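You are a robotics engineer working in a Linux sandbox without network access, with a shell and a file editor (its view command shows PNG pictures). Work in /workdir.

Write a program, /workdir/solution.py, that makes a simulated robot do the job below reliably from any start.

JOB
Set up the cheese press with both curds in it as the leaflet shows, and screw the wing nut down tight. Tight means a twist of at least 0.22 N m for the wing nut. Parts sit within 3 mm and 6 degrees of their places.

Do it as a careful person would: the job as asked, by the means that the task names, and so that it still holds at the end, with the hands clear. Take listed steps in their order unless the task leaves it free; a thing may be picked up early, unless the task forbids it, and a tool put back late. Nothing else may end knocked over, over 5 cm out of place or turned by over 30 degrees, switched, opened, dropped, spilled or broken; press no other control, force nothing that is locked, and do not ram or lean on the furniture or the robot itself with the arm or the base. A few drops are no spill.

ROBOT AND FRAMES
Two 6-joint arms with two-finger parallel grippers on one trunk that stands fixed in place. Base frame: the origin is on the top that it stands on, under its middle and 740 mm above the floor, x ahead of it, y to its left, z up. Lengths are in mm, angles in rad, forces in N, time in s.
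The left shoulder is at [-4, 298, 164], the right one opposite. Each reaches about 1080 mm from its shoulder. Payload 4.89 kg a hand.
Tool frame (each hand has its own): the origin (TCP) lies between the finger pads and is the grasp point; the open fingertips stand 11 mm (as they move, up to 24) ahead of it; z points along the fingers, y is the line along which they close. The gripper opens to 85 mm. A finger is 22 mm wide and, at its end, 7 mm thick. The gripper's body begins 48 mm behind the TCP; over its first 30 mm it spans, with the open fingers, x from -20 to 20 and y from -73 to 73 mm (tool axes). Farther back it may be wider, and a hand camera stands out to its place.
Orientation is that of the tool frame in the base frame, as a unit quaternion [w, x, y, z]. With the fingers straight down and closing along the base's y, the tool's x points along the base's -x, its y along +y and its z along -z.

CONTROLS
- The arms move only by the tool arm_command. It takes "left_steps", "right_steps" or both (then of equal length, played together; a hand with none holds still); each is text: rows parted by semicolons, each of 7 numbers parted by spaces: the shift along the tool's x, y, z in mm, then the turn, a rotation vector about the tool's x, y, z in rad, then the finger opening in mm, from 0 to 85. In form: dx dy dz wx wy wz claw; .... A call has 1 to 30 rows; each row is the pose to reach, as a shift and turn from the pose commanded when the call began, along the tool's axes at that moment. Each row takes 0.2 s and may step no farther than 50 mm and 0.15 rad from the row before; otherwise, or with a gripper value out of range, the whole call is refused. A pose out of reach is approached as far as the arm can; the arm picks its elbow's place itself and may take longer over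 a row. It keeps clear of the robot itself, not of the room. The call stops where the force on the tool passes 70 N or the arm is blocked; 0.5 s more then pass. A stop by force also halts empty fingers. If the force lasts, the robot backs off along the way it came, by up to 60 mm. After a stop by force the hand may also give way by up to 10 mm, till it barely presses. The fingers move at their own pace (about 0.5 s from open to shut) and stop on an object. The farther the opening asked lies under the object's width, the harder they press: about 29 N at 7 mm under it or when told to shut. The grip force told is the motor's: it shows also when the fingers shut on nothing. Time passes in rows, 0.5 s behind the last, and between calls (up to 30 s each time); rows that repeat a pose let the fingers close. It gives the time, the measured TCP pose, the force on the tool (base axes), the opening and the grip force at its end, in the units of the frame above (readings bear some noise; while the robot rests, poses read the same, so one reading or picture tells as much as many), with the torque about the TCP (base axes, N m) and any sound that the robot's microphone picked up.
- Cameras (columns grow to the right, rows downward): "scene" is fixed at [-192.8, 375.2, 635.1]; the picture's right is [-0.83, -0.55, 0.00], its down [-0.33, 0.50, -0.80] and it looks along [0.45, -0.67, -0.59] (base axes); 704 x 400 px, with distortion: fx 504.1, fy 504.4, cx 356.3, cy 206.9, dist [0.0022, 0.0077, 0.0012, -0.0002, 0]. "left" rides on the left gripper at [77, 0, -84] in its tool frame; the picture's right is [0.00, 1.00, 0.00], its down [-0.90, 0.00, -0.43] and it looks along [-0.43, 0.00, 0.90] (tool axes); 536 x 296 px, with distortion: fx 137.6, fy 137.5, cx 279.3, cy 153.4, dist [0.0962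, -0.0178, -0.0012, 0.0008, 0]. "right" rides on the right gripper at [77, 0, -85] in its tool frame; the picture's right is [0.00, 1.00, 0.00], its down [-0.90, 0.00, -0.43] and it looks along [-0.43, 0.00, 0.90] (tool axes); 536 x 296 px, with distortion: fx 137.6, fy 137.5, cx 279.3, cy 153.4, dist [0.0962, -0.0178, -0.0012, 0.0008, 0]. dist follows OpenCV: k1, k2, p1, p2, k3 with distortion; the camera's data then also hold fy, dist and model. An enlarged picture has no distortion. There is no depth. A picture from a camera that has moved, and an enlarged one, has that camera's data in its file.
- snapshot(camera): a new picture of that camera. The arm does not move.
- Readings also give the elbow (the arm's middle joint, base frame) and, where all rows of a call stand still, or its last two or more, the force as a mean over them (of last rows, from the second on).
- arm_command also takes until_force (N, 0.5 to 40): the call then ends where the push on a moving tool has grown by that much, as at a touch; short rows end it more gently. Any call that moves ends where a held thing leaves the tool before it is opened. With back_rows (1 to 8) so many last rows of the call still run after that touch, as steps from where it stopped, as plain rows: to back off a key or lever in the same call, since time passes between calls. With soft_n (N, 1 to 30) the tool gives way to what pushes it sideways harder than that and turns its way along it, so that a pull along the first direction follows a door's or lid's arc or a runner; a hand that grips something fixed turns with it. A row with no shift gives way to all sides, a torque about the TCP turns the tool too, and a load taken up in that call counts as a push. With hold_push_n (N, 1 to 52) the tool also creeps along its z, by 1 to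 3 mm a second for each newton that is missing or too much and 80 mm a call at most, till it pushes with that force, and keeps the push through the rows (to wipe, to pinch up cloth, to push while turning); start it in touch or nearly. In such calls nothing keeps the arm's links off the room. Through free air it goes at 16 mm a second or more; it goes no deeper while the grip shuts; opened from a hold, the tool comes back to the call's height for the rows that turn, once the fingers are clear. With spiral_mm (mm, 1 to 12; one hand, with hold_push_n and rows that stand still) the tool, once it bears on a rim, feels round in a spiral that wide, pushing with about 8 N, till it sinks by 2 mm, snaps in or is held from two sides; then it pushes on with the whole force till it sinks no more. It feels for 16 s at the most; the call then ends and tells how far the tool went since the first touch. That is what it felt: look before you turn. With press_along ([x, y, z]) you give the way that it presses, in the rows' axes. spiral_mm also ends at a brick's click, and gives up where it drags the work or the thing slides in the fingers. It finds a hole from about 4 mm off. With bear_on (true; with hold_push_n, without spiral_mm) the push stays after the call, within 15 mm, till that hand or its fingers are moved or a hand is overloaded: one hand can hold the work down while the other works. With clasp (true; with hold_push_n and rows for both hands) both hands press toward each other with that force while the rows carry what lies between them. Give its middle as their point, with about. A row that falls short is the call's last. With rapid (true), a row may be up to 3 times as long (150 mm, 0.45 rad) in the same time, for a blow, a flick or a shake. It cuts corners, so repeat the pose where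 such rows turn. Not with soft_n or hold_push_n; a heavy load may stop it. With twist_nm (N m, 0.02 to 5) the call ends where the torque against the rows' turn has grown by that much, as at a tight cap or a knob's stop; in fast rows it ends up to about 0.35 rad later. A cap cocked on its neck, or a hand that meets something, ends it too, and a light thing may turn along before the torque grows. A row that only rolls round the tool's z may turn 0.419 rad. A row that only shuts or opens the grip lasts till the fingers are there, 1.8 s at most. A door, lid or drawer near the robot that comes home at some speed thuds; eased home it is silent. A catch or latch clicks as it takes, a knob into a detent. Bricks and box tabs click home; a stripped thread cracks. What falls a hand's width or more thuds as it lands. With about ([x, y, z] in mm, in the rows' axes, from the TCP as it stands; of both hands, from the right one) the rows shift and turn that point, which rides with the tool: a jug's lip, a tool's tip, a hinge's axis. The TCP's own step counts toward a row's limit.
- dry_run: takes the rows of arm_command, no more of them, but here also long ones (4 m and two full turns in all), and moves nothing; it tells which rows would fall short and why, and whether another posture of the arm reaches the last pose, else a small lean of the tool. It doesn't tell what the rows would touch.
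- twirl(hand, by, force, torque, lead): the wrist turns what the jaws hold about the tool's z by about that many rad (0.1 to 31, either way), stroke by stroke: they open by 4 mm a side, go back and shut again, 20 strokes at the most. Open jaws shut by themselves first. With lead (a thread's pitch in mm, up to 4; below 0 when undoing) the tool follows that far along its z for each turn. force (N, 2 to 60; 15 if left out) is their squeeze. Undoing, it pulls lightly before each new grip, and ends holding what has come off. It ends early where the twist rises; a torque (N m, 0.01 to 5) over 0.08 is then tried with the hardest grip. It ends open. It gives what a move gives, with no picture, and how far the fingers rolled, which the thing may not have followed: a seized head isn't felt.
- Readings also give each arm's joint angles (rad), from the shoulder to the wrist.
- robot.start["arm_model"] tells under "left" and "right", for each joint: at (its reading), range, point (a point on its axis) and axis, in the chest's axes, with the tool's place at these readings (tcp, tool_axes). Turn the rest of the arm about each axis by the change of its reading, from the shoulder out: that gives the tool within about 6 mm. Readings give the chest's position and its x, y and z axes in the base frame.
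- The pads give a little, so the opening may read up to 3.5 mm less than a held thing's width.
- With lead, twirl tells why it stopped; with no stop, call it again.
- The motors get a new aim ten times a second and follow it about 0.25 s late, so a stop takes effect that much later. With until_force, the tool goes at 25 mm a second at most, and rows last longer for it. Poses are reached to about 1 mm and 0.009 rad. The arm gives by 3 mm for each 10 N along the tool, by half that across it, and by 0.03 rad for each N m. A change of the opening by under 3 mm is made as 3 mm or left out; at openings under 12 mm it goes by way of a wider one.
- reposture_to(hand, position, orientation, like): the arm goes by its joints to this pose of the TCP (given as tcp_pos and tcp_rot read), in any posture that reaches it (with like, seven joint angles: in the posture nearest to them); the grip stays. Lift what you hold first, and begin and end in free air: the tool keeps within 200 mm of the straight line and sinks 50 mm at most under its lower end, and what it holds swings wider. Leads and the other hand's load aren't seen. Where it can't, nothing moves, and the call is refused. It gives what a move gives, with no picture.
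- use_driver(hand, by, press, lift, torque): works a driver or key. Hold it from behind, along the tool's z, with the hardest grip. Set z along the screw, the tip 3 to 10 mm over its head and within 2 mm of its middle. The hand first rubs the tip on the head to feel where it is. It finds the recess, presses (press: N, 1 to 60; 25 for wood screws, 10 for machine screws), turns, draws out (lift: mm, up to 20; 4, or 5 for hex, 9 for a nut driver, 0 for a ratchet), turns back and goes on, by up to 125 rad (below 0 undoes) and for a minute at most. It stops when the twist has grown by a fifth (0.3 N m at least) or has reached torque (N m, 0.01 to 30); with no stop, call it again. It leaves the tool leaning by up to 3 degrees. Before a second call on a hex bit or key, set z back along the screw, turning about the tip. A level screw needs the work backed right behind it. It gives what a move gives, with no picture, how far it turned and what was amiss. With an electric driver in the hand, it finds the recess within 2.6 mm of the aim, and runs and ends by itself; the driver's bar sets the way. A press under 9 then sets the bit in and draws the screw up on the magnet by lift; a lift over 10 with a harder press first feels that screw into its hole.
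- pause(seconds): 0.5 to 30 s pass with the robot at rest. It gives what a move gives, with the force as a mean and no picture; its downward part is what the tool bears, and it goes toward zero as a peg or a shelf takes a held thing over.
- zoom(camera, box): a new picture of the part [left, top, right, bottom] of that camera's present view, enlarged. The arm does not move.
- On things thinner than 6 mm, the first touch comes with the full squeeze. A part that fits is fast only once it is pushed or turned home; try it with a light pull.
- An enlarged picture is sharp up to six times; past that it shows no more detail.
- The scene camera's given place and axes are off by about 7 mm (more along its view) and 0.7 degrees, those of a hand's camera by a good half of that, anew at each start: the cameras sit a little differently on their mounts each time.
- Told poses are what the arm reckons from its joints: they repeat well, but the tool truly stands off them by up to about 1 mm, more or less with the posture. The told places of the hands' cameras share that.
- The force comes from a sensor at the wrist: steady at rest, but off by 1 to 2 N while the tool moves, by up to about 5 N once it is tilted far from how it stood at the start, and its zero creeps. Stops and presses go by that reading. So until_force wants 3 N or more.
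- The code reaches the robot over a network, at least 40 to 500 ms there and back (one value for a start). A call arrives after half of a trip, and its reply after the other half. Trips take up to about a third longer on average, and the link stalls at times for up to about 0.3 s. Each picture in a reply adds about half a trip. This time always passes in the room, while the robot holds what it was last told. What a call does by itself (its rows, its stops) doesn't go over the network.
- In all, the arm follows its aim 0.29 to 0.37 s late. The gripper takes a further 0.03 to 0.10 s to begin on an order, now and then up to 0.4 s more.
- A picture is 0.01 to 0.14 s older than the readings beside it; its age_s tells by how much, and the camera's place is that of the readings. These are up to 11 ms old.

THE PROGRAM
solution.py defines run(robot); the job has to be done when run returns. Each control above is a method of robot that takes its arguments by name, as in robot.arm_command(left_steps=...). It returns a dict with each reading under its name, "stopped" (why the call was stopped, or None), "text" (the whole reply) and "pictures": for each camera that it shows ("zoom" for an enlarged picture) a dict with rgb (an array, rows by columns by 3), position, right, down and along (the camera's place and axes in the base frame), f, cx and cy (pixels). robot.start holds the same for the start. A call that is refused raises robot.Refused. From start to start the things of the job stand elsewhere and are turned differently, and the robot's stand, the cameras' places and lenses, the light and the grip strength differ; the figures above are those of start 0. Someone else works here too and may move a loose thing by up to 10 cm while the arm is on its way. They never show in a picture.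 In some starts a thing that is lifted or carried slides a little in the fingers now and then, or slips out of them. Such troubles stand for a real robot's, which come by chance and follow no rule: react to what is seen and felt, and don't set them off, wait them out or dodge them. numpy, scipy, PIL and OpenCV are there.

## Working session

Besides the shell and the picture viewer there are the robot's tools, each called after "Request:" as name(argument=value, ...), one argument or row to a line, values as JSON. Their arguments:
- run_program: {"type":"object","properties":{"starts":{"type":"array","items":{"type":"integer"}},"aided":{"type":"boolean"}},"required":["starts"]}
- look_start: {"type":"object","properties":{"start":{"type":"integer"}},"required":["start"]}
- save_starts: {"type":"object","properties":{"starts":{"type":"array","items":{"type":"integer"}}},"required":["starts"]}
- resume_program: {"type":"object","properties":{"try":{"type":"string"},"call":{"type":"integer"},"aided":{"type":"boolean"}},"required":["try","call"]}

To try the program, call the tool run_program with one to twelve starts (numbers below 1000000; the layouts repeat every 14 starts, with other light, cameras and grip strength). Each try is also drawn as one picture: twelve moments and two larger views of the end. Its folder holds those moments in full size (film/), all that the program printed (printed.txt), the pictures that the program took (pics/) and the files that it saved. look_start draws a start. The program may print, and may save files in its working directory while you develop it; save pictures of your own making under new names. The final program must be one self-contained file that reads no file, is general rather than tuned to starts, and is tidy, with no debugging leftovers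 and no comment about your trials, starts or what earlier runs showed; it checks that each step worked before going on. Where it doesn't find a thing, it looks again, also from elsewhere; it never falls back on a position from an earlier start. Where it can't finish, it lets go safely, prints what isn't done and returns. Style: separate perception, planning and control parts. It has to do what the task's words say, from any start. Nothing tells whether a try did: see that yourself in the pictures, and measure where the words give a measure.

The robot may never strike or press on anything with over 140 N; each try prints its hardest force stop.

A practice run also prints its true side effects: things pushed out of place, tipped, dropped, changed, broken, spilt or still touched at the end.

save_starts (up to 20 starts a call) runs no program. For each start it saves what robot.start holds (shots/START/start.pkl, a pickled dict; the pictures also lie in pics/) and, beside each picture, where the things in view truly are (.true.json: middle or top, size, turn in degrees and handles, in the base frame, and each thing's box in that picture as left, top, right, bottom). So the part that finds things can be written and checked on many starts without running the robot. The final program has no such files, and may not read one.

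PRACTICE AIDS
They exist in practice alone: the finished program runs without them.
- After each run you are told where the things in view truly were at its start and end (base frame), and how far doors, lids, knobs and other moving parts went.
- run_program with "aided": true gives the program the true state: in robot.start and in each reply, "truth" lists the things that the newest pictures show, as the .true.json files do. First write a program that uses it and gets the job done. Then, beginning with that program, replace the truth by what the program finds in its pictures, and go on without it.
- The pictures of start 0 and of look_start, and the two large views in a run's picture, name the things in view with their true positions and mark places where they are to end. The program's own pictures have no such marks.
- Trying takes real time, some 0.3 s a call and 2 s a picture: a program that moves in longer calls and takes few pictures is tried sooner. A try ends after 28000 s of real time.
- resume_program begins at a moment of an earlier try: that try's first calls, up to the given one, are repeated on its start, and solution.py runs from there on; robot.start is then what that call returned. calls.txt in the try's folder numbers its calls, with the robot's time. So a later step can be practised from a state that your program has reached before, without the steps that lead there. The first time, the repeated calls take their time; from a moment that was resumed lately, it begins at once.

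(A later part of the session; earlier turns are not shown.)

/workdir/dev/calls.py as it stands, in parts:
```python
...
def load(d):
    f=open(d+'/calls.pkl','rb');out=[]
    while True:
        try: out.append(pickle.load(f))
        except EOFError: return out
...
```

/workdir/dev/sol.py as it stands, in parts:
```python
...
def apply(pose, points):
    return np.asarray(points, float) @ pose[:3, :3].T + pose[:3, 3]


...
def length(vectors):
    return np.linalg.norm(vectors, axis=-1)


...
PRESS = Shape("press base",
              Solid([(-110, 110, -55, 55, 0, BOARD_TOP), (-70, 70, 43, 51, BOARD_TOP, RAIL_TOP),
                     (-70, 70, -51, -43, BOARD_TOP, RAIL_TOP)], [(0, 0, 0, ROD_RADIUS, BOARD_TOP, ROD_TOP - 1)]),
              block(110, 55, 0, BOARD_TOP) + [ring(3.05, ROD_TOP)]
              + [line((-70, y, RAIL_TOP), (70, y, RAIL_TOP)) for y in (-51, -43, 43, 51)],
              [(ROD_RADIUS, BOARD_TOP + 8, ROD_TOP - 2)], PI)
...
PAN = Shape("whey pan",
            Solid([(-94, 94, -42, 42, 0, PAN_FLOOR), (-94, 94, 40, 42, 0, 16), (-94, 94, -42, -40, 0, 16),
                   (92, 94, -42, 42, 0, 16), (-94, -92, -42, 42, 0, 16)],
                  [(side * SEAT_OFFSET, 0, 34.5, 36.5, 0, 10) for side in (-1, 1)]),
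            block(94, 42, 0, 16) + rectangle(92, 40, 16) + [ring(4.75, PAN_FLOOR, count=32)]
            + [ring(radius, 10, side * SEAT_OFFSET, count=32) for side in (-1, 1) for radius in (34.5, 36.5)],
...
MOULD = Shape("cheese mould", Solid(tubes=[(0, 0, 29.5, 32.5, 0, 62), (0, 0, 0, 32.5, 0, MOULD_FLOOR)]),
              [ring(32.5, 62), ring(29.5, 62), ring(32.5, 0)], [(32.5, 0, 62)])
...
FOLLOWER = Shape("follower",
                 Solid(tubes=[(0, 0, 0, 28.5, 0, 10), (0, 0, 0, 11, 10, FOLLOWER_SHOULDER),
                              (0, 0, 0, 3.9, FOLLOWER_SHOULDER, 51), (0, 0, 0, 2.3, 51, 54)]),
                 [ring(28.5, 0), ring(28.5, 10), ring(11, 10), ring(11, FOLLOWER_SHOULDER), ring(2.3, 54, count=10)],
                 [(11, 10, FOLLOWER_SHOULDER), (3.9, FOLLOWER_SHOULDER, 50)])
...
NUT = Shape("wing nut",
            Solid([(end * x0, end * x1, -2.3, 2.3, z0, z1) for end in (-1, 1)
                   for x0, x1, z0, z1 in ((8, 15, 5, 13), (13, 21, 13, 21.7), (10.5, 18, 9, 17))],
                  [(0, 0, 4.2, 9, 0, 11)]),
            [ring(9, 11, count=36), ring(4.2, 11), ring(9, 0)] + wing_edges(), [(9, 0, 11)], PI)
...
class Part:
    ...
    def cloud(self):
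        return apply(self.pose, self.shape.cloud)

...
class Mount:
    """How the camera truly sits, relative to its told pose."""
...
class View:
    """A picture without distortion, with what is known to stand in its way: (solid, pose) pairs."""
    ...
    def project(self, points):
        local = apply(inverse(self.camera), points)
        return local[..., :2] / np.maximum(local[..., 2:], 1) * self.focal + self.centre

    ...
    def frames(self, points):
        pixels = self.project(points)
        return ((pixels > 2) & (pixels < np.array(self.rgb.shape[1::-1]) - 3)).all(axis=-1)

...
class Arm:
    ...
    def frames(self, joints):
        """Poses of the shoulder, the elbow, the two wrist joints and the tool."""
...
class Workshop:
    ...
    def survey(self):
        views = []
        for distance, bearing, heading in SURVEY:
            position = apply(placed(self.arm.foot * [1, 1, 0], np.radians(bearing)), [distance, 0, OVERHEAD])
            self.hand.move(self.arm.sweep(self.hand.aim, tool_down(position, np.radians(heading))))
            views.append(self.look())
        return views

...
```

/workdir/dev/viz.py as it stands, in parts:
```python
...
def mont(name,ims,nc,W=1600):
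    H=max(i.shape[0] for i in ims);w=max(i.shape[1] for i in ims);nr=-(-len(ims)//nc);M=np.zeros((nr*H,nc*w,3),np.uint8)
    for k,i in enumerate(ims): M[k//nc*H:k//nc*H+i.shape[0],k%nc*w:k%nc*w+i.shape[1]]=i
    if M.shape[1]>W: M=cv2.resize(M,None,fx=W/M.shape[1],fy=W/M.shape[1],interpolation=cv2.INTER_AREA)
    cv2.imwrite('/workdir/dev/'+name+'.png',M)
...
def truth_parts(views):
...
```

Request:
run_program(
  starts=[28,29,30,31,32,33,34,35,36,38,40,41],
  aided=true,
)

```text
start 28: the program ran to its end; ended at 54 s after 31 calls; force stops 0; side effects: none; picture: runs/019_start28/film.png
truly, at the start (base frame, mm): press base middle [389.0, -191.0, 90.0], turned -82.0 degrees; whey pan middle [248.0, -187.0, 8.0], turned 84.0 degrees; cheese mould middle [420.0, 93.0, 31.0], turned -56.0 degrees; curd middle [269.0, -15.0, 21.0], turned 11.0 degrees; follower middle [161.0, -344.0, 27.0], turned 130.0 degrees; cheese mould middle [152.0, 32.0, 31.0], turned -52.0 degrees; curd middle [553.0, 82.0, 21.0], turned 159.0 degrees; follower middle [326.0, -357.0, 27.0], turned -87.0 degrees; crossbar middle [279.0, -443.0, 8.0], turned 18.0 degrees; spring middle [229.0, -327.0, 15.0], turned -24.0 degrees; washer middle [457.0, -353.0, 22.0], turned -89.0 degrees; wing nut middle [141.0, -262.0, 11.0], turned -98.0 degrees; cheese pressing frame leaflet middle [606.0, -251.0, 133.0], turned -89.0 degrees; curd slate middle [398.0, -7.0, 4.0], turned -90.0 degrees; airlock middle [423.0, 215.0, 43.0], turned -90.0 degrees; airlock stand middle [368.0, 215.0, 15.0], turned -90.0 degrees
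truly, at the end (base frame, mm): press base middle [389.0, -191.0, 90.0], turned -82.0 degrees; whey pan middle [248.0, -187.0, 8.0], turned 84.0 degrees; cheese mould middle [420.0, 93.0, 31.0], turned -56.0 degrees; curd middle [269.0, -15.0, 21.0], turned 11.0 degrees; follower middle [161.0, -344.0, 27.0], turned 130.0 degrees; cheese mould middle [152.0, 32.0, 31.0], turned -52.0 degrees; curd middle [553.0, 82.0, 21.0], turned 159.0 degrees; follower middle [326.0, -357.0, 27.0], turned -87.0 degrees; crossbar middle [279.0, -443.0, 8.0], turned 18.0 degrees; spring middle [229.0, -327.0, 15.0], turned -24.0 degrees; washer middle [457.0, -353.0, 22.0], turned -89.0 degrees; wing nut middle [141.0, -262.0, 11.0], turned -98.0 degrees; cheese pressing frame leaflet middle [606.0, -251.0, 133.0], turned -89.0 degrees; peg block middle [431.0, -353.0, 13.0], turned 1.0 degrees

start 29: the program ran to its end; ended at 62 s after 31 calls; force stops 0; side effects: none; picture: runs/019_start29/film.png
truly, at the start (base frame, mm): press base middle [392.0, -194.0, 90.0], turned 65.0 degrees; whey pan middle [236.0, -195.0, 8.0], turned -91.0 degrees; cheese mould middle [78.0, -113.0, 31.0], turned -143.0 degrees; curd middle [196.0, 92.0, 21.0], turned 166.0 degrees; follower middle [121.0, -269.0, 27.0], turned 126.0 degrees; cheese mould middle [335.0, 123.0, 31.0], turned 151.0 degrees; curd middle [454.0, 77.0, 25.0], turned 157.0 degrees; follower middle [226.0, -449.0, 27.0], turned 84.0 degrees; crossbar middle [375.0, -444.0, 8.0], turned 163.0 degrees; spring middle [240.0, -329.0, 15.0], turned -162.0 degrees; washer middle [455.0, -365.0, 22.0], turned -89.0 degrees; wing nut middle [239.0, -375.0, 11.0], turned -7.0 degrees; airlock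 middle [423.0, 215.0, 43.0], turned -90.0 degrees; curd slate middle [407.0, 3.0, 4.0], turned -77.0 degrees; airlock middle [368.0, 215.0, 43.0], turned -90.0 degrees; cheese pressing frame leaflet middle [612.0, -226.0, 133.0], turned -89.0 degrees
truly, at the end (base frame, mm): press base middle [392.0, -194.0, 90.0], turned 65.0 degrees; whey pan middle [236.0, -195.0, 8.0], turned -91.0 degrees; cheese mould middle [78.0, -113.0, 31.0], turned -143.0 degrees; curd middle [196.0, 92.0, 21.0], turned 166.0 degrees; follower middle [121.0, -269.0, 27.0], turned 126.0 degrees; cheese mould middle [335.0, 123.0, 31.0], turned 151.0 degrees; curd middle [454.0, 77.0, 25.0], turned 157.0 degrees; follower middle [226.0, -449.0, 27.0], turned 84.0 degrees; crossbar middle [375.0, -444.0, 8.0], turned 163.0 degrees; spring middle [240.0, -329.0, 15.0], turned -162.0 degrees; washer middle [455.0, -365.0, 22.0], turned -89.0 degrees; wing nut middle [239.0, -375.0, 11.0], turned -7.0 degrees; cheese pressing frame leaflet middle [612.0, -226.0, 133.0], turned -89.0 degrees; stoneware flagon middle [458.0, 672.0, 68.0], turned -102.0 degrees; peg block middle [429.0, -366.0, 13.0], turned 1.0 degrees

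start 30: the program ran to its end; ended at 55 s after 31 calls; force stops 0; side effects: none; picture: runs/019_start30/film.png
truly, at the start (base frame, mm): press base middle [387.0, -189.0, 90.0], turned -106.0 degrees; whey pan middle [127.0, -206.0, 8.0], turned 69.0 degrees; cheese mould middle [139.0, 99.0, 31.0], turned -142.0 degrees; curd middle [360.0, 90.0, 21.0], turned -12.0 degrees; follower middle [179.0, -370.0, 27.0], turned 103.0 degrees; cheese mould middle [251.0, 35.0, 31.0], turned 47.0 degrees; curd middle [509.0, 93.0, 21.0], turned -140.0 degrees; follower middle [293.0, -358.0, 27.0], turned -90.0 degrees; crossbar middle [337.0, -443.0, 8.0], turned 15.0 degrees; spring middle [467.0, -418.0, 15.0], turned 7.0 degrees; washer middle [444.0, -361.0, 22.0], turned -96.0 degrees; wing nut middle [228.0, -263.0, 11.0], turned 87.0 degrees; cheese pressing frame leaflet middle [604.0, -239.0, 133.0], turned -89.0 degrees; peg block middle [418.0, -358.0, 13.0], turned -6.0 degrees; airlock middle [423.0, 215.0, 43.0], turned -90.0 degrees; airlock middle [368.0, 215.0, 43.0], turned -90.0 degrees
truly, at the end (base frame, mm): press base middle [387.0, -189.0, 90.0], turned -106.0 degrees; whey pan middle [127.0, -206.0, 8.0], turned 69.0 degrees; cheese mould middle [139.0, 99.0, 31.0], turned -142.0 degrees; curd middle [360.0, 90.0, 21.0], turned -12.0 degrees; follower middle [179.0, -370.0, 27.0], turned 103.0 degrees; cheese mould middle [251.0, 35.0, 31.0], turned 47.0 degrees; curd middle [509.0, 93.0, 21.0], turned -140.0 degrees; follower middle [293.0, -358.0, 27.0], turned -90.0 degrees; crossbar middle [337.0, -443.0, 8.0], turned 15.0 degrees; spring middle [467.0, -418.0, 15.0], turned 7.0 degrees; washer middle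 [444.0, -361.0, 22.0], turned -96.0 degrees; wing nut middle [228.0, -263.0, 11.0], turned 87.0 degrees; cheese pressing frame leaflet middle [604.0, -239.0, 133.0], turned -89.0 degrees; stoneware flagon middle [343.0, 672.0, 68.0], turned -82.0 degrees; stoneware flagon middle [458.0, 672.0, 68.0], turned -102.0 degrees; peg block middle [418.0, -358.0, 13.0], turned -6.0 degrees

start 31: the program ran to its end; ended at 54 s after 31 calls; force stops 0; side effects: none; picture: runs/019_start31/film.png
truly, at the start (base frame, mm): press base middle [340.0, -196.0, 90.0], turned -96.0 degrees; whey pan middle [142.0, -195.0, 8.0], turned 13.0 degrees; cheese mould middle [133.0, -48.0, 31.0], turned 24.0 degrees; curd middle [339.0, 80.0, 25.0], turned -91.0 degrees; follower middle [186.0, -378.0, 27.0], turned 155.0 degrees; curd middle [462.0, -5.0, 29.0], turned 152.0 degrees; follower middle [307.0, -373.0, 27.0], turned -178.0 degrees; crossbar middle [403.0, -451.0, 8.0], turned 9.0 degrees; spring middle [479.0, -143.0, 15.0], turned 25.0 degrees; washer middle [463.0, -367.0, 22.0], turned -78.0 degrees; wing nut middle [449.0, -271.0, 11.0], turned -4.0 degrees; cheese pressing frame leaflet middle [612.0, -237.0, 133.0], turned -90.0 degrees; airlock middle [423.0, 215.0, 43.0], turned -90.0 degrees; peg block middle [438.0, -372.0, 13.0], turned 12.0 degrees; airlock middle [368.0, 215.0, 43.0], turned -90.0 degrees; curd slate middle [394.0, 12.0, 4.0], turned -97.0 degrees
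truly, at the end (base frame, mm): press base middle [340.0, -196.0, 90.0], turned -96.0 degrees; whey pan middle [142.0, -195.0, 8.0], turned 13.0 degrees; cheese mould middle [133.0, -48.0, 31.0], turned 24.0 degrees; curd middle [339.0, 80.0, 25.0], turned -91.0 degrees; follower middle [186.0, -378.0, 27.0], turned 155.0 degrees; curd middle [462.0, -5.0, 29.0], turned 152.0 degrees; follower middle [307.0, -373.0, 27.0], turned -178.0 degrees; crossbar middle [403.0, -451.0, 8.0], turned 9.0 degrees; spring middle [479.0, -143.0, 15.0], turned 25.0 degrees; washer middle [463.0, -367.0, 22.0], turned -78.0 degrees; wing nut middle [449.0, -271.0, 11.0], turned -4.0 degrees; cheese pressing frame leaflet middle [612.0, -237.0, 133.0], turned -90.0 degrees; stoneware flagon middle [343.0, 672.0, 68.0], turned -82.0 degrees; stoneware flagon middle [458.0, 672.0, 68.0], turned -102.0 degrees; peg block middle [438.0, -372.0, 13.0], turned 12.0 degrees

start 32: the program ran to its end; ended at 55 s after 31 calls; force stops 0; side effects: none; picture: runs/019_start32/film.png
truly, at the start (base frame, mm): press base middle [399.0, -382.0, 90.0], turned -86.0 degrees; whey pan middle [236.0, -421.0, 8.0], turned -89.0 degrees; cheese mould middle [120.0, -281.0, 31.0], turned -58.0 degrees; curd middle [247.0, -201.0, 21.0], turned -117.0 degrees; follower middle [193.0, -566.0, 27.0], turned -95.0 degrees; cheese mould middle [334.0, -92.0, 31.0], turned -92.0 degrees; curd middle [445.0, -105.0, 21.0], turned 88.0 degrees; follower middle [317.0, -565.0, 27.0], turned 11.0 degrees; crossbar middle [367.0, -665.0, 8.0], turned -11.0 degrees; spring middle [399.0, -606.0, 15.0], turned 41.0 degrees; washer middle [448.0, -560.0, 22.0], turned -96.0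 degrees; wing nut middle [110.0, -579.0, 11.0], turned -91.0 degrees; airlock middle [423.0, 15.0, 43.0], turned -90.0 degrees; airlock middle [368.0, 15.0, 43.0], turned -90.0 degrees; curd slate middle [398.0, -207.0, 4.0], turned -90.0 degrees; airlock stand middle [368.0, 15.0, 15.0], turned -90.0 degrees
truly, at the end (base frame, mm): press base middle [399.0, -382.0, 90.0], turned -86.0 degrees; whey pan middle [236.0, -421.0, 8.0], turned -89.0 degrees; cheese mould middle [120.0, -281.0, 31.0], turned -58.0 degrees; curd middle [247.0, -201.0, 21.0], turned -117.0 degrees; follower middle [193.0, -566.0, 27.0], turned -95.0 degrees; cheese mould middle [334.0, -92.0, 31.0], turned -92.0 degrees; curd middle [445.0, -105.0, 21.0], turned 88.0 degrees; follower middle [317.0, -565.0, 27.0], turned 11.0 degrees; crossbar middle [367.0, -665.0, 8.0], turned -11.0 degrees; spring middle [399.0, -606.0, 15.0], turned 41.0 degrees; washer middle [448.0, -560.0, 22.0], turned -96.0 degrees; wing nut middle [110.0, -579.0, 11.0], turned -91.0 degrees; cheese pressing frame leaflet middle [612.0, -437.0, 133.0], turned -90.0 degrees; curd slate middle [398.0, -207.0, 4.0], turned -90.0 degrees; stoneware flagon middle [343.0, 472.0, 68.0], turned -82.0 degrees; stoneware flagon middle [458.0, 472.0, 68.0], turned -102.0 degrees

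start 33: the program ran to its end; ended at 55 s after 31 calls; force stops 0; side effects: none; picture: runs/019_start33/film.png
truly, at the start (base frame, mm): press base middle [396.0, -180.0, 90.0], turned -101.0 degrees; whey pan middle [180.0, -189.0, 8.0], turned 161.0 degrees; cheese mould middle [184.0, 4.0, 31.0], turned -21.0 degrees; curd middle [445.0, 111.0, 21.0], turned 100.0 degrees; follower middle [270.0, -346.0, 27.0], turned 1.0 degrees; cheese mould middle [182.0, 109.0, 31.0], turned 72.0 degrees; curd middle [366.0, 8.0, 29.0], turned 5.0 degrees; follower middle [182.0, -347.0, 27.0], turned -8.0 degrees; crossbar middle [329.0, -432.0, 8.0], turned -5.0 degrees; spring middle [350.0, -327.0, 15.0], turned 135.0 degrees; washer middle [460.0, -366.0, 22.0], turned -109.0 degrees; wing nut middle [208.0, -471.0, 11.0], turned -31.0 degrees; peg block middle [436.0, -357.0, 13.0], turned -19.0 degrees; cheese pressing frame leaflet middle [606.0, -222.0, 133.0], turned -90.0 degrees; airlock middle [423.0, 215.0, 43.0], turned -90.0 degrees; curd slate middle [398.0, -7.0, 4.0], turned -90.0 degrees
truly, at the end (base frame, mm): press base middle [396.0, -180.0, 90.0], turned -101.0 degrees; whey pan middle [180.0, -189.0, 8.0], turned 161.0 degrees; cheese mould middle [184.0, 4.0, 31.0], turned -21.0 degrees; curd middle [445.0, 111.0, 21.0], turned 100.0 degrees; follower middle [270.0, -346.0, 27.0], turned 1.0 degrees; cheese mould middle [182.0, 109.0, 31.0], turned 72.0 degrees; curd middle [366.0, 8.0, 29.0], turned 5.0 degrees; follower middle [182.0, -347.0, 27.0], turned -8.0 degrees; crossbar middle [329.0, -432.0, 8.0], turned -5.0 degrees; spring middle [350.0, -327.0, 15.0], turned 135.0 degrees; washer middle [460.0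, -366.0, 22.0], turned -109.0 degrees; wing nut middle [208.0, -471.0, 11.0], turned -31.0 degrees; cheese pressing frame leaflet middle [606.0, -222.0, 133.0], turned -90.0 degrees; stoneware flagon middle [343.0, 672.0, 68.0], turned -82.0 degrees; stoneware flagon middle [458.0, 672.0, 68.0], turned -102.0 degrees; peg block middle [436.0, -357.0, 13.0], turned -19.0 degrees

start 34: the program ran to its end; ended at 59 s after 31 calls; force stops 0; side effects: none; picture: runs/019_start34/film.png
truly, at the start (base frame, mm): press base middle [391.0, -192.0, 90.0], turned -92.0 degrees; whey pan middle [262.0, -296.0, 8.0], turned 97.0 degrees; cheese mould middle [261.0, -123.0, 31.0], turned -119.0 degrees; curd middle [520.0, 46.0, 21.0], turned -150.0 degrees; follower middle [8.0, -302.0, 27.0], turned 16.0 degrees; cheese mould middle [208.0, 21.0, 31.0], turned 26.0 degrees; curd middle [319.0, 80.0, 21.0], turned -89.0 degrees; follower middle [139.0, -271.0, 27.0], turned 46.0 degrees; crossbar middle [421.0, -438.0, 8.0], turned 171.0 degrees; spring middle [484.0, -88.0, 15.0], turned -115.0 degrees; washer middle [453.0, -361.0, 22.0], turned -88.0 degrees; wing nut middle [273.0, -454.0, 11.0], turned -50.0 degrees; airlock middle [423.0, 215.0, 43.0], turned -90.0 degrees; cheese pressing frame leaflet middle [615.0, -247.0, 133.0], turned -90.0 degrees; airlock middle [368.0, 215.0, 43.0], turned -90.0 degrees; cider flagons leaflet middle [612.0, 385.0, 133.0], turned -90.0 degrees
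truly, at the end (base frame, mm): press base middle [391.0, -192.0, 90.0], turned -92.0 degrees; whey pan middle [262.0, -296.0, 8.0], turned 97.0 degrees; cheese mould middle [261.0, -123.0, 31.0], turned -119.0 degrees; curd middle [520.0, 46.0, 21.0], turned -150.0 degrees; follower middle [8.0, -302.0, 27.0], turned 16.0 degrees; cheese mould middle [208.0, 21.0, 31.0], turned 26.0 degrees; curd middle [319.0, 80.0, 21.0], turned -89.0 degrees; follower middle [139.0, -271.0, 27.0], turned 46.0 degrees; crossbar middle [421.0, -438.0, 8.0], turned 171.0 degrees; spring middle [484.0, -88.0, 15.0], turned -115.0 degrees; washer middle [453.0, -361.0, 22.0], turned -88.0 degrees; wing nut middle [273.0, -454.0, 11.0], turned -50.0 degrees; cheese pressing frame leaflet middle [615.0, -247.0, 133.0], turned -90.0 degrees; stoneware flagon middle [343.0, 672.0, 68.0], turned -82.0 degrees; stoneware flagon middle [458.0, 672.0, 68.0], turned -102.0 degrees; peg block middle [427.0, -362.0, 13.0], turned 2.0 degrees

start 35: the program ran to its end; ended at 48 s after 31 calls; force stops 0; side effects: none; picture: runs/019_start35/film.png
truly, at the start (base frame, mm): press base middle [368.0, -287.0, 90.0], turned -90.0 degrees; whey pan middle [234.0, -287.0, 8.0], turned 101.0 degrees; cheese mould middle [82.0, -273.0, 31.0], turned 3.0 degrees; curd middle [265.0, -122.0, 21.0], turned 94.0 degrees; follower middle [162.0, -490.0, 27.0], turned -62.0 degrees; cheese mould middle [290.0, -9.0, 31.0], turned -112.0 degrees; curd middle [451.0, 21.0, 21.0], turned -157.0 degrees; follower middle [258.0, -442.0, 27.0], turned 87.0 degrees; crossbar middle [373.0, -557.0, 8.0], turned -1.0 degrees; spring middle [459.0, -182.0, 15.0], turned -112.0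 degrees; washer middle [388.0, -464.0, 22.0], turned -71.0 degrees; wing nut middle [235.0, -559.0, 11.0], turned -124.0 degrees; airlock middle [423.0, 115.0, 43.0], turned -90.0 degrees; cheese pressing frame leaflet middle [606.0, -303.0, 133.0], turned -90.0 degrees; curd slate middle [398.0, -107.0, 4.0], turned -90.0 degrees; airlock middle [368.0, 115.0, 43.0], turned -90.0 degrees
truly, at the end (base frame, mm): press base middle [368.0, -287.0, 90.0], turned -90.0 degrees; whey pan middle [234.0, -287.0, 8.0], turned 101.0 degrees; cheese mould middle [82.0, -273.0, 31.0], turned 3.0 degrees; curd middle [265.0, -122.0, 21.0], turned 94.0 degrees; follower middle [162.0, -490.0, 27.0], turned -62.0 degrees; cheese mould middle [290.0, -9.0, 31.0], turned -112.0 degrees; curd middle [451.0, 21.0, 21.0], turned -157.0 degrees; follower middle [258.0, -442.0, 27.0], turned 87.0 degrees; crossbar middle [373.0, -557.0, 8.0], turned -1.0 degrees; spring middle [459.0, -182.0, 15.0], turned -112.0 degrees; washer middle [388.0, -464.0, 22.0], turned -71.0 degrees; wing nut middle [235.0, -559.0, 11.0], turned -124.0 degrees; cheese pressing frame leaflet middle [606.0, -303.0, 133.0], turned -90.0 degrees; stoneware flagon middle [458.0, 572.0, 68.0], turned -102.0 degrees; curd slate middle [398.0, -107.0, 4.0], turned -90.0 degrees; peg block middle [363.0, -472.0, 13.0], turned 19.0 degrees

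start 36: the program ran to its end; ended at 49 s after 31 calls; force stops 0; side effects: none; picture: runs/019_start36/film.png
truly, at the start (base frame, mm): press base middle [402.0, -208.0, 90.0], turned -84.0 degrees; whey pan middle [136.0, -180.0, 8.0], turned -10.0 degrees; cheese mould middle [103.0, 34.0, 31.0], turned -14.0 degrees; curd middle [362.0, 97.0, 21.0], turned -103.0 degrees; follower middle [169.0, -304.0, 27.0], turned -88.0 degrees; cheese mould middle [248.0, -12.0, 31.0], turned 22.0 degrees; curd middle [275.0, 106.0, 21.0], turned -6.0 degrees; follower middle [259.0, -352.0, 27.0], turned 54.0 degrees; crossbar middle [392.0, -448.0, 8.0], turned -160.0 degrees; spring middle [449.0, -56.0, 23.0], turned 68.0 degrees; washer middle [439.0, -364.0, 22.0], turned -92.0 degrees; wing nut middle [195.0, -475.0, 11.0], turned -12.0 degrees; cheese pressing frame leaflet middle [605.0, -252.0, 133.0], turned -89.0 degrees; airlock middle [423.0, 215.0, 43.0], turned -90.0 degrees; peg block middle [413.0, -363.0, 13.0], turned -2.0 degrees; airlock middle [368.0, 215.0, 43.0], turned -90.0 degrees
truly, at the end (base frame, mm): press base middle [402.0, -208.0, 90.0], turned -84.0 degrees; whey pan middle [136.0, -180.0, 8.0], turned -10.0 degrees; cheese mould middle [103.0, 34.0, 31.0], turned -14.0 degrees; curd middle [362.0, 97.0, 21.0], turned -103.0 degrees; follower middle [169.0, -304.0, 27.0], turned -88.0 degrees; cheese mould middle [248.0, -12.0, 31.0], turned 22.0 degrees; curd middle [275.0, 106.0, 21.0], turned -6.0 degrees; follower middle [259.0, -352.0, 27.0], turned 54.0 degrees; crossbar middle [392.0, -448.0, 8.0], turned -160.0 degrees; spring middle [449.0, -56.0, 23.0], turned 68.0 degrees; washer middle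 [439.0, -364.0, 22.0], turned -92.0 degrees; wing nut middle [195.0, -475.0, 11.0], turned -12.0 degrees; cheese pressing frame leaflet middle [605.0, -252.0, 133.0], turned -89.0 degrees; stoneware flagon middle [343.0, 672.0, 68.0], turned -82.0 degrees; stoneware flagon middle [458.0, 672.0, 68.0], turned -102.0 degrees; peg block middle [413.0, -363.0, 13.0], turned -2.0 degrees

start 38: the program ran to its end; ended at 48 s after 31 calls; force stops 0; side effects: none; picture: runs/019_start38/film.png
truly, at the start (base frame, mm): press base middle [411.0, -253.0, 90.0], turned -102.0 degrees; whey pan middle [245.0, -231.0, 8.0], turned -99.0 degrees; cheese mould middle [130.0, 14.0, 31.0], turned 164.0 degrees; curd middle [238.0, -82.0, 21.0], turned -178.0 degrees; follower middle [135.0, -257.0, 27.0], turned -28.0 degrees; cheese mould middle [309.0, 73.0, 31.0], turned -27.0 degrees; curd middle [574.0, -3.0, 21.0], turned -53.0 degrees; follower middle [189.0, -409.0, 27.0], turned 131.0 degrees; crossbar middle [354.0, -516.0, 8.0], turned -2.0 degrees; spring middle [321.0, -469.0, 9.0], turned 156.0 degrees; washer middle [393.0, -423.0, 22.0], turned -92.0 degrees; wing nut middle [152.0, -514.0, 11.0], turned 144.0 degrees; airlock middle [423.0, 165.0, 43.0], turned -90.0 degrees; curd slate middle [398.0, -57.0, 4.0], turned -90.0 degrees; airlock middle [368.0, 165.0, 43.0], turned -90.0 degrees; cheese pressing frame leaflet middle [612.0, -287.0, 133.0], turned -90.0 degrees
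truly, at the end (base frame, mm): press base middle [411.0, -253.0, 90.0], turned -102.0 degrees; whey pan middle [245.0, -231.0, 8.0], turned -99.0 degrees; cheese mould middle [130.0, 14.0, 31.0], turned 164.0 degrees; curd middle [238.0, -82.0, 21.0], turned -178.0 degrees; follower middle [135.0, -257.0, 27.0], turned -28.0 degrees; cheese mould middle [309.0, 73.0, 31.0], turned -27.0 degrees; curd middle [574.0, -3.0, 21.0], turned -53.0 degrees; follower middle [189.0, -409.0, 27.0], turned 131.0 degrees; crossbar middle [354.0, -516.0, 8.0], turned -2.0 degrees; spring middle [321.0, -469.0, 9.0], turned 156.0 degrees; washer middle [393.0, -423.0, 22.0], turned -92.0 degrees; wing nut middle [152.0, -514.0, 11.0], turned 144.0 degrees; cheese pressing frame leaflet middle [612.0, -287.0, 133.0], turned -90.0 degrees; stoneware flagon middle [343.0, 622.0, 68.0], turned -82.0 degrees; stoneware flagon middle [458.0, 622.0, 68.0], turned -102.0 degrees; peg block middle [367.0, -422.0, 13.0], turned -2.0 degrees

start 40: the program ran to its end; ended at 51 s after 31 calls; force stops 0; side effects: none; picture: runs/019_start40/film.png
truly, at the start (base frame, mm): press base middle [368.0, -187.0, 90.0], turned -90.0 degrees; whey pan middle [192.0, -157.0, 8.0], turned -162.0 degrees; curd middle [462.0, 0.0, 29.0], turned -178.0 degrees; follower middle [224.0, -337.0, 27.0], turned 0.0 degrees; cheese mould middle [361.0, 132.0, 31.0], turned -84.0 degrees; curd middle [141.0, 136.0, 21.0], turned 74.0 degrees; crossbar middle [398.0, -451.0, 8.0], turned 3.0 degrees; spring middle [464.0, -125.0, 15.0], turned 37.0 degrees; washer middle [444.0, -362.0, 22.0], turned -78.0 degrees; wing nut middle [278.0, -458.0, 11.0], turned -48.0 degrees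; cheese pressing frame leaflet middle [609.0, -238.0, 133.0], turned -89.0 degrees; peg block middle [418.0, -367.0, 13.0], turned 12.0 degrees; cider flagons leaflet middle [612.0, 385.0, 133.0], turned -90.0 degrees; airlock middle [423.0, 215.0, 43.0], turned -90.0 degrees; airlock middle [368.0, 215.0, 43.0], turned -90.0 degrees; airlock stand middle [368.0, 215.0, 15.0], turned -90.0 degrees
truly, at the end (base frame, mm): press base middle [368.0, -187.0, 90.0], turned -90.0 degrees; whey pan middle [192.0, -157.0, 8.0], turned -162.0 degrees; cheese mould middle [251.0, 86.0, 31.0], turned 126.0 degrees; curd middle [462.0, 0.0, 29.0], turned -178.0 degrees; follower middle [224.0, -337.0, 27.0], turned 0.0 degrees; cheese mould middle [361.0, 132.0, 31.0], turned -84.0 degrees; curd middle [141.0, 136.0, 21.0], turned 74.0 degrees; crossbar middle [398.0, -451.0, 8.0], turned 3.0 degrees; spring middle [464.0, -125.0, 15.0], turned 37.0 degrees; washer middle [444.0, -362.0, 22.0], turned -78.0 degrees; wing nut middle [278.0, -458.0, 11.0], turned -48.0 degrees; cheese pressing frame leaflet middle [609.0, -238.0, 133.0], turned -89.0 degrees; stoneware flagon middle [343.0, 672.0, 68.0], turned -82.0 degrees; stoneware flagon middle [458.0, 672.0, 68.0], turned -102.0 degrees; peg block middle [418.0, -367.0, 13.0], turned 12.0 degrees; quince middle [230.0, 865.0, 61.0], turned -1.0 degrees

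start 41: the program ran to its end; ended at 52 s after 31 calls; force stops 0; side effects: none; picture: runs/019_start41/film.png
truly, at the start (base frame, mm): press base middle [432.0, -172.0, 90.0], turned 84.0 degrees; whey pan middle [107.0, -166.0, 8.0], turned 174.0 degrees; cheese mould middle [318.0, 131.0, 31.0], turned -67.0 degrees; curd middle [418.0, 6.0, 29.0], turned -177.0 degrees; cheese mould middle [287.0, -275.0, 31.0], turned 168.0 degrees; curd middle [543.0, 44.0, 21.0], turned 109.0 degrees; follower middle [293.0, -367.0, 27.0], turned -85.0 degrees; crossbar middle [226.0, -445.0, 8.0], turned -9.0 degrees; spring middle [391.0, -418.0, 15.0], turned -33.0 degrees; washer middle [467.0, -333.0, 22.0], turned -77.0 degrees; wing nut middle [474.0, -458.0, 11.0], turned -67.0 degrees; curd slate middle [398.0, -7.0, 4.0], turned -90.0 degrees; airlock middle [423.0, 215.0, 43.0], turned -90.0 degrees; airlock middle [368.0, 215.0, 43.0], turned -90.0 degrees; cheese pressing frame leaflet middle [612.0, -237.0, 133.0], turned -90.0 degrees; airlock middle [313.0, 215.0, 43.0], turned -90.0 degrees
truly, at the end (base frame, mm): press base middle [432.0, -172.0, 90.0], turned 84.0 degrees; whey pan middle [107.0, -166.0, 8.0], turned 174.0 degrees; cheese mould middle [318.0, 131.0, 31.0], turned -67.0 degrees; curd middle [418.0, 6.0, 29.0], turned -177.0 degrees; follower middle [208.0, -29.0, 27.0], turned -38.0 degrees; cheese mould middle [287.0, -275.0, 31.0], turned 168.0 degrees; curd middle [543.0, 44.0, 21.0], turned 109.0 degrees; follower middle [293.0, -367.0, 27.0], turned -85.0 degrees; crossbar middle [226.0, -445.0, 8.0], turned -9.0 degrees; spring middle [391.0, -418.0, 15.0], turned -33.0 degrees; washer middle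 [467.0, -333.0, 22.0], turned -77.0 degrees; wing nut middle [474.0, -458.0, 11.0], turned -67.0 degrees; cheese pressing frame leaflet middle [612.0, -237.0, 133.0], turned -90.0 degrees; stoneware flagon middle [458.0, 672.0, 68.0], turned -102.0 degrees; peg block middle [442.0, -339.0, 13.0], turned 13.0 degrees; quince middle [230.0, 865.0, 61.0], turned -1.0 degrees
```

```bash
cd /workdir/dev; cat > data.py <<'EOF'
from viz import *
FILES=sorted(glob.glob('/workdir/runs/019_start*/survey.pkl'))+['/workdir/runs/016_start9/survey.pkl','/workdir/runs/015_start11/survey.pkl']
def tag(f): return f.split('start')[-1].split('/')[0]
def truth_all(S):
    out={}
    for v in S['views']:
        for t in v['truth'] or []: out[(t['name'],tuple(np.round(np.array(t['centre'])/8)))]=t
    return list(out.values())
EOF
cat > u2.py <<'EOF'
from data import *
import collections
C=collections.defaultdict(list);ims=[]
def chroma(rgb):
    l=np.log(cv2.GaussianBlur(rgb.astype(np.float32),(0,0),0.8)+4)
    return np.stack([l[...,0]-l[...,1],l[...,2]-l[...,1],l[...,1]],-1)
for f in FILES:
    S=pickle.load(open(f,'rb'));m=Mount();V=[View(p,m) for p in S['views']]
    g=np.stack(np.meshgrid(np.arange(120,480,6.),np.arange(-450,150,6.),[0]),-1).reshape(-1,3)
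    def samp(v,P):
        P=P[v.frames(P)];u=np.rint(v.project(P)).astype(int);return v.ch[u[:,1],u[:,0]]
    for v in V: v.ch=chroma(v.rgb)
    A=np.vstack([samp(v,g) for v in V]);c=np.median(A[A[:,0]<np.percentile(A[:,0],50)],0)
    near=A[length(A[:,:2]-c[:2])<.2]
    per=np.array([np.median(a[length(a[:,:2]-c[:2])<.2],0) for a in [samp(v,g) for v in V] if (length(a[:,:2]-c[:2])<.2).sum()>200])
    print(tag(f),'table',c,'sd',near.std(0),'per view sd',per.std(0),'grain %.4f'%np.mean([v.grain for v in V]))
    for s,p,t in truth_parts(S['views']):
        P=apply(p,s.cloud[s.cloud[:,2]>=min(s.height-1,{PRESS:24,FOLLOWER:10,PAN:4,NUT:11,MOULD:30}.get(s,99))]*[.8,.8,1])
        a=np.vstack([samp(v,P) for v in V]);C[s.name].append(np.median(a,0)-c)
    ims.append(np.ascontiguousarray(S['views'][10]['rgb'][:,:,::-1]))
for k,a in C.items(): a=np.array(a);print(k,a.mean(0),a.std(0),a.min(0),a.max(0))
mont('a',ims,4,1600)
print({t['name']:t['size'] for t in truth_all(S)})
EOF
python3 u2.py
```

```text
28 table [-0.22 -0.21  4.64] sd [0.04 0.03 0.3 ] per view sd [0.01 0.01 0.17] grain 0.0103
29 table [-0.18 -0.27  4.93] sd [0.03 0.03 0.26] per view sd [0.01 0.01 0.16] grain 0.0070
30 table [-0.18 -0.25  4.67] sd [0.03 0.03 0.26] per view sd [0.01 0.01 0.15] grain 0.0066
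31 table [-0.3  -0.14  4.88] sd [0.03 0.02 0.23] per view sd [0.01 0.   0.11] grain 0.0063
32 table [-0.22 -0.24  4.62] sd [0.04 0.03 0.29] per view sd [0.01 0.01 0.18] grain 0.0064
33 table [-0.27 -0.22  4.79] sd [0.03 0.03 0.3 ] per view sd [0.01 0.01 0.17] grain 0.0070
34 table [-0.23 -0.25  4.69] sd [0.03 0.04 0.3 ] per view sd [0.01 0.01 0.18] grain 0.0081
35 table [-0.32 -0.13  4.67] sd [0.03 0.03 0.3 ] per view sd [0.01 0.01 0.18] grain 0.0061
36 table [-0.2  -0.24  4.6 ] sd [0.03 0.03 0.27] per view sd [0.01 0.01 0.19] grain 0.0078
38 table [-0.26 -0.22  4.58] sd [0.03 0.03 0.27] per view sd [0.01 0.01 0.17] grain 0.0089
40 table [-0.23 -0.22  4.62] sd [0.03 0.03 0.27] per view sd [0.01 0.01 0.16] grain 0.0064
41 table [-0.22 -0.24  4.75] sd [0.03 0.03 0.26] per view sd [0.01 0.01 0.16] grain 0.0082
9 table [-0.18 -0.24  4.78] sd [0.04 0.03 0.25] per view sd [0.01 0.01 0.12] grain 0.0062
11 table [-0.2  -0.24  4.62] sd [0.03 0.03 0.27] per view sd [0.01 0.01 0.16] grain 0.0075
press base [ 0.49 -0.37 -0.16] [0.01 0.01 0.06] [ 0.47 -0.39 -0.29] [ 0.5  -0.35 -0.07]
whey pan [0.23 0.11 0.06] [0.04 0.05 0.21] [ 0.18 -0.04 -0.51] [0.35 0.16 0.31]
cheese mould [0.21 0.1  0.17] [0.01 0.01 0.07] [0.19 0.08 0.04] [0.23 0.12 0.33]
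curd [0.23 0.03 0.7 ] [0.02 0.05 0.06] [0.18 0.   0.59] [0.3  0.23 0.84]
follower [ 0.4  -0.2   0.02] [0.02 0.02 0.12] [ 0.35 -0.24 -0.15] [ 0.43 -0.15  0.28]
crossbar [ 0.51 -0.43 -0.37] [0.01 0.05 0.1 ] [ 0.5  -0.54 -0.62] [ 0.54 -0.37 -0.18]
spring [ 0.82 -0.01 -0.63] [0.24 0.02 0.18] [ 0.11 -0.04 -1.  ] [ 1.03  0.02 -0.32]
washer [ 0.33 -0.01 -0.1 ] [0.02 0.03 0.07] [ 0.3  -0.08 -0.21] [0.36 0.03 0.03]
wing nut [ 0.32 -0.44 -0.46] [0.13 0.19 0.27] [ 0.02 -0.71 -0.9 ] [ 0.51 -0.01  0.16]
{'press base': [220.0, 110.0, 180.0], 'whey pan': [188.0, 84.0, 16.0], 'cheese mould': [65.0, 65.0, 62.0], 'curd': [55.0, 55.0, 42.0], 'follower': [57.0, 57.0, 54.0], 'crossbar': [160.0, 30.0, 16.0], 'spring': [20.0, 19.0, 30.0], 'washer': [28.0, 27.0, 4.0], 'wing nut': [44.0, 18.0, 22.0], 'stoneware flagon': [84.0, 84.0, 135.0], 'quince': [80.0, 77.0, 81.0], 'peg block': [100.0, 44.0, 26.0], 'cheese pressing frame leaflet': [420.0, 193.0, 265.0], 'airlock': [32.0, 32.0, 70.0], 'curd slate': [72.0, 156.0, 8.0]}
```

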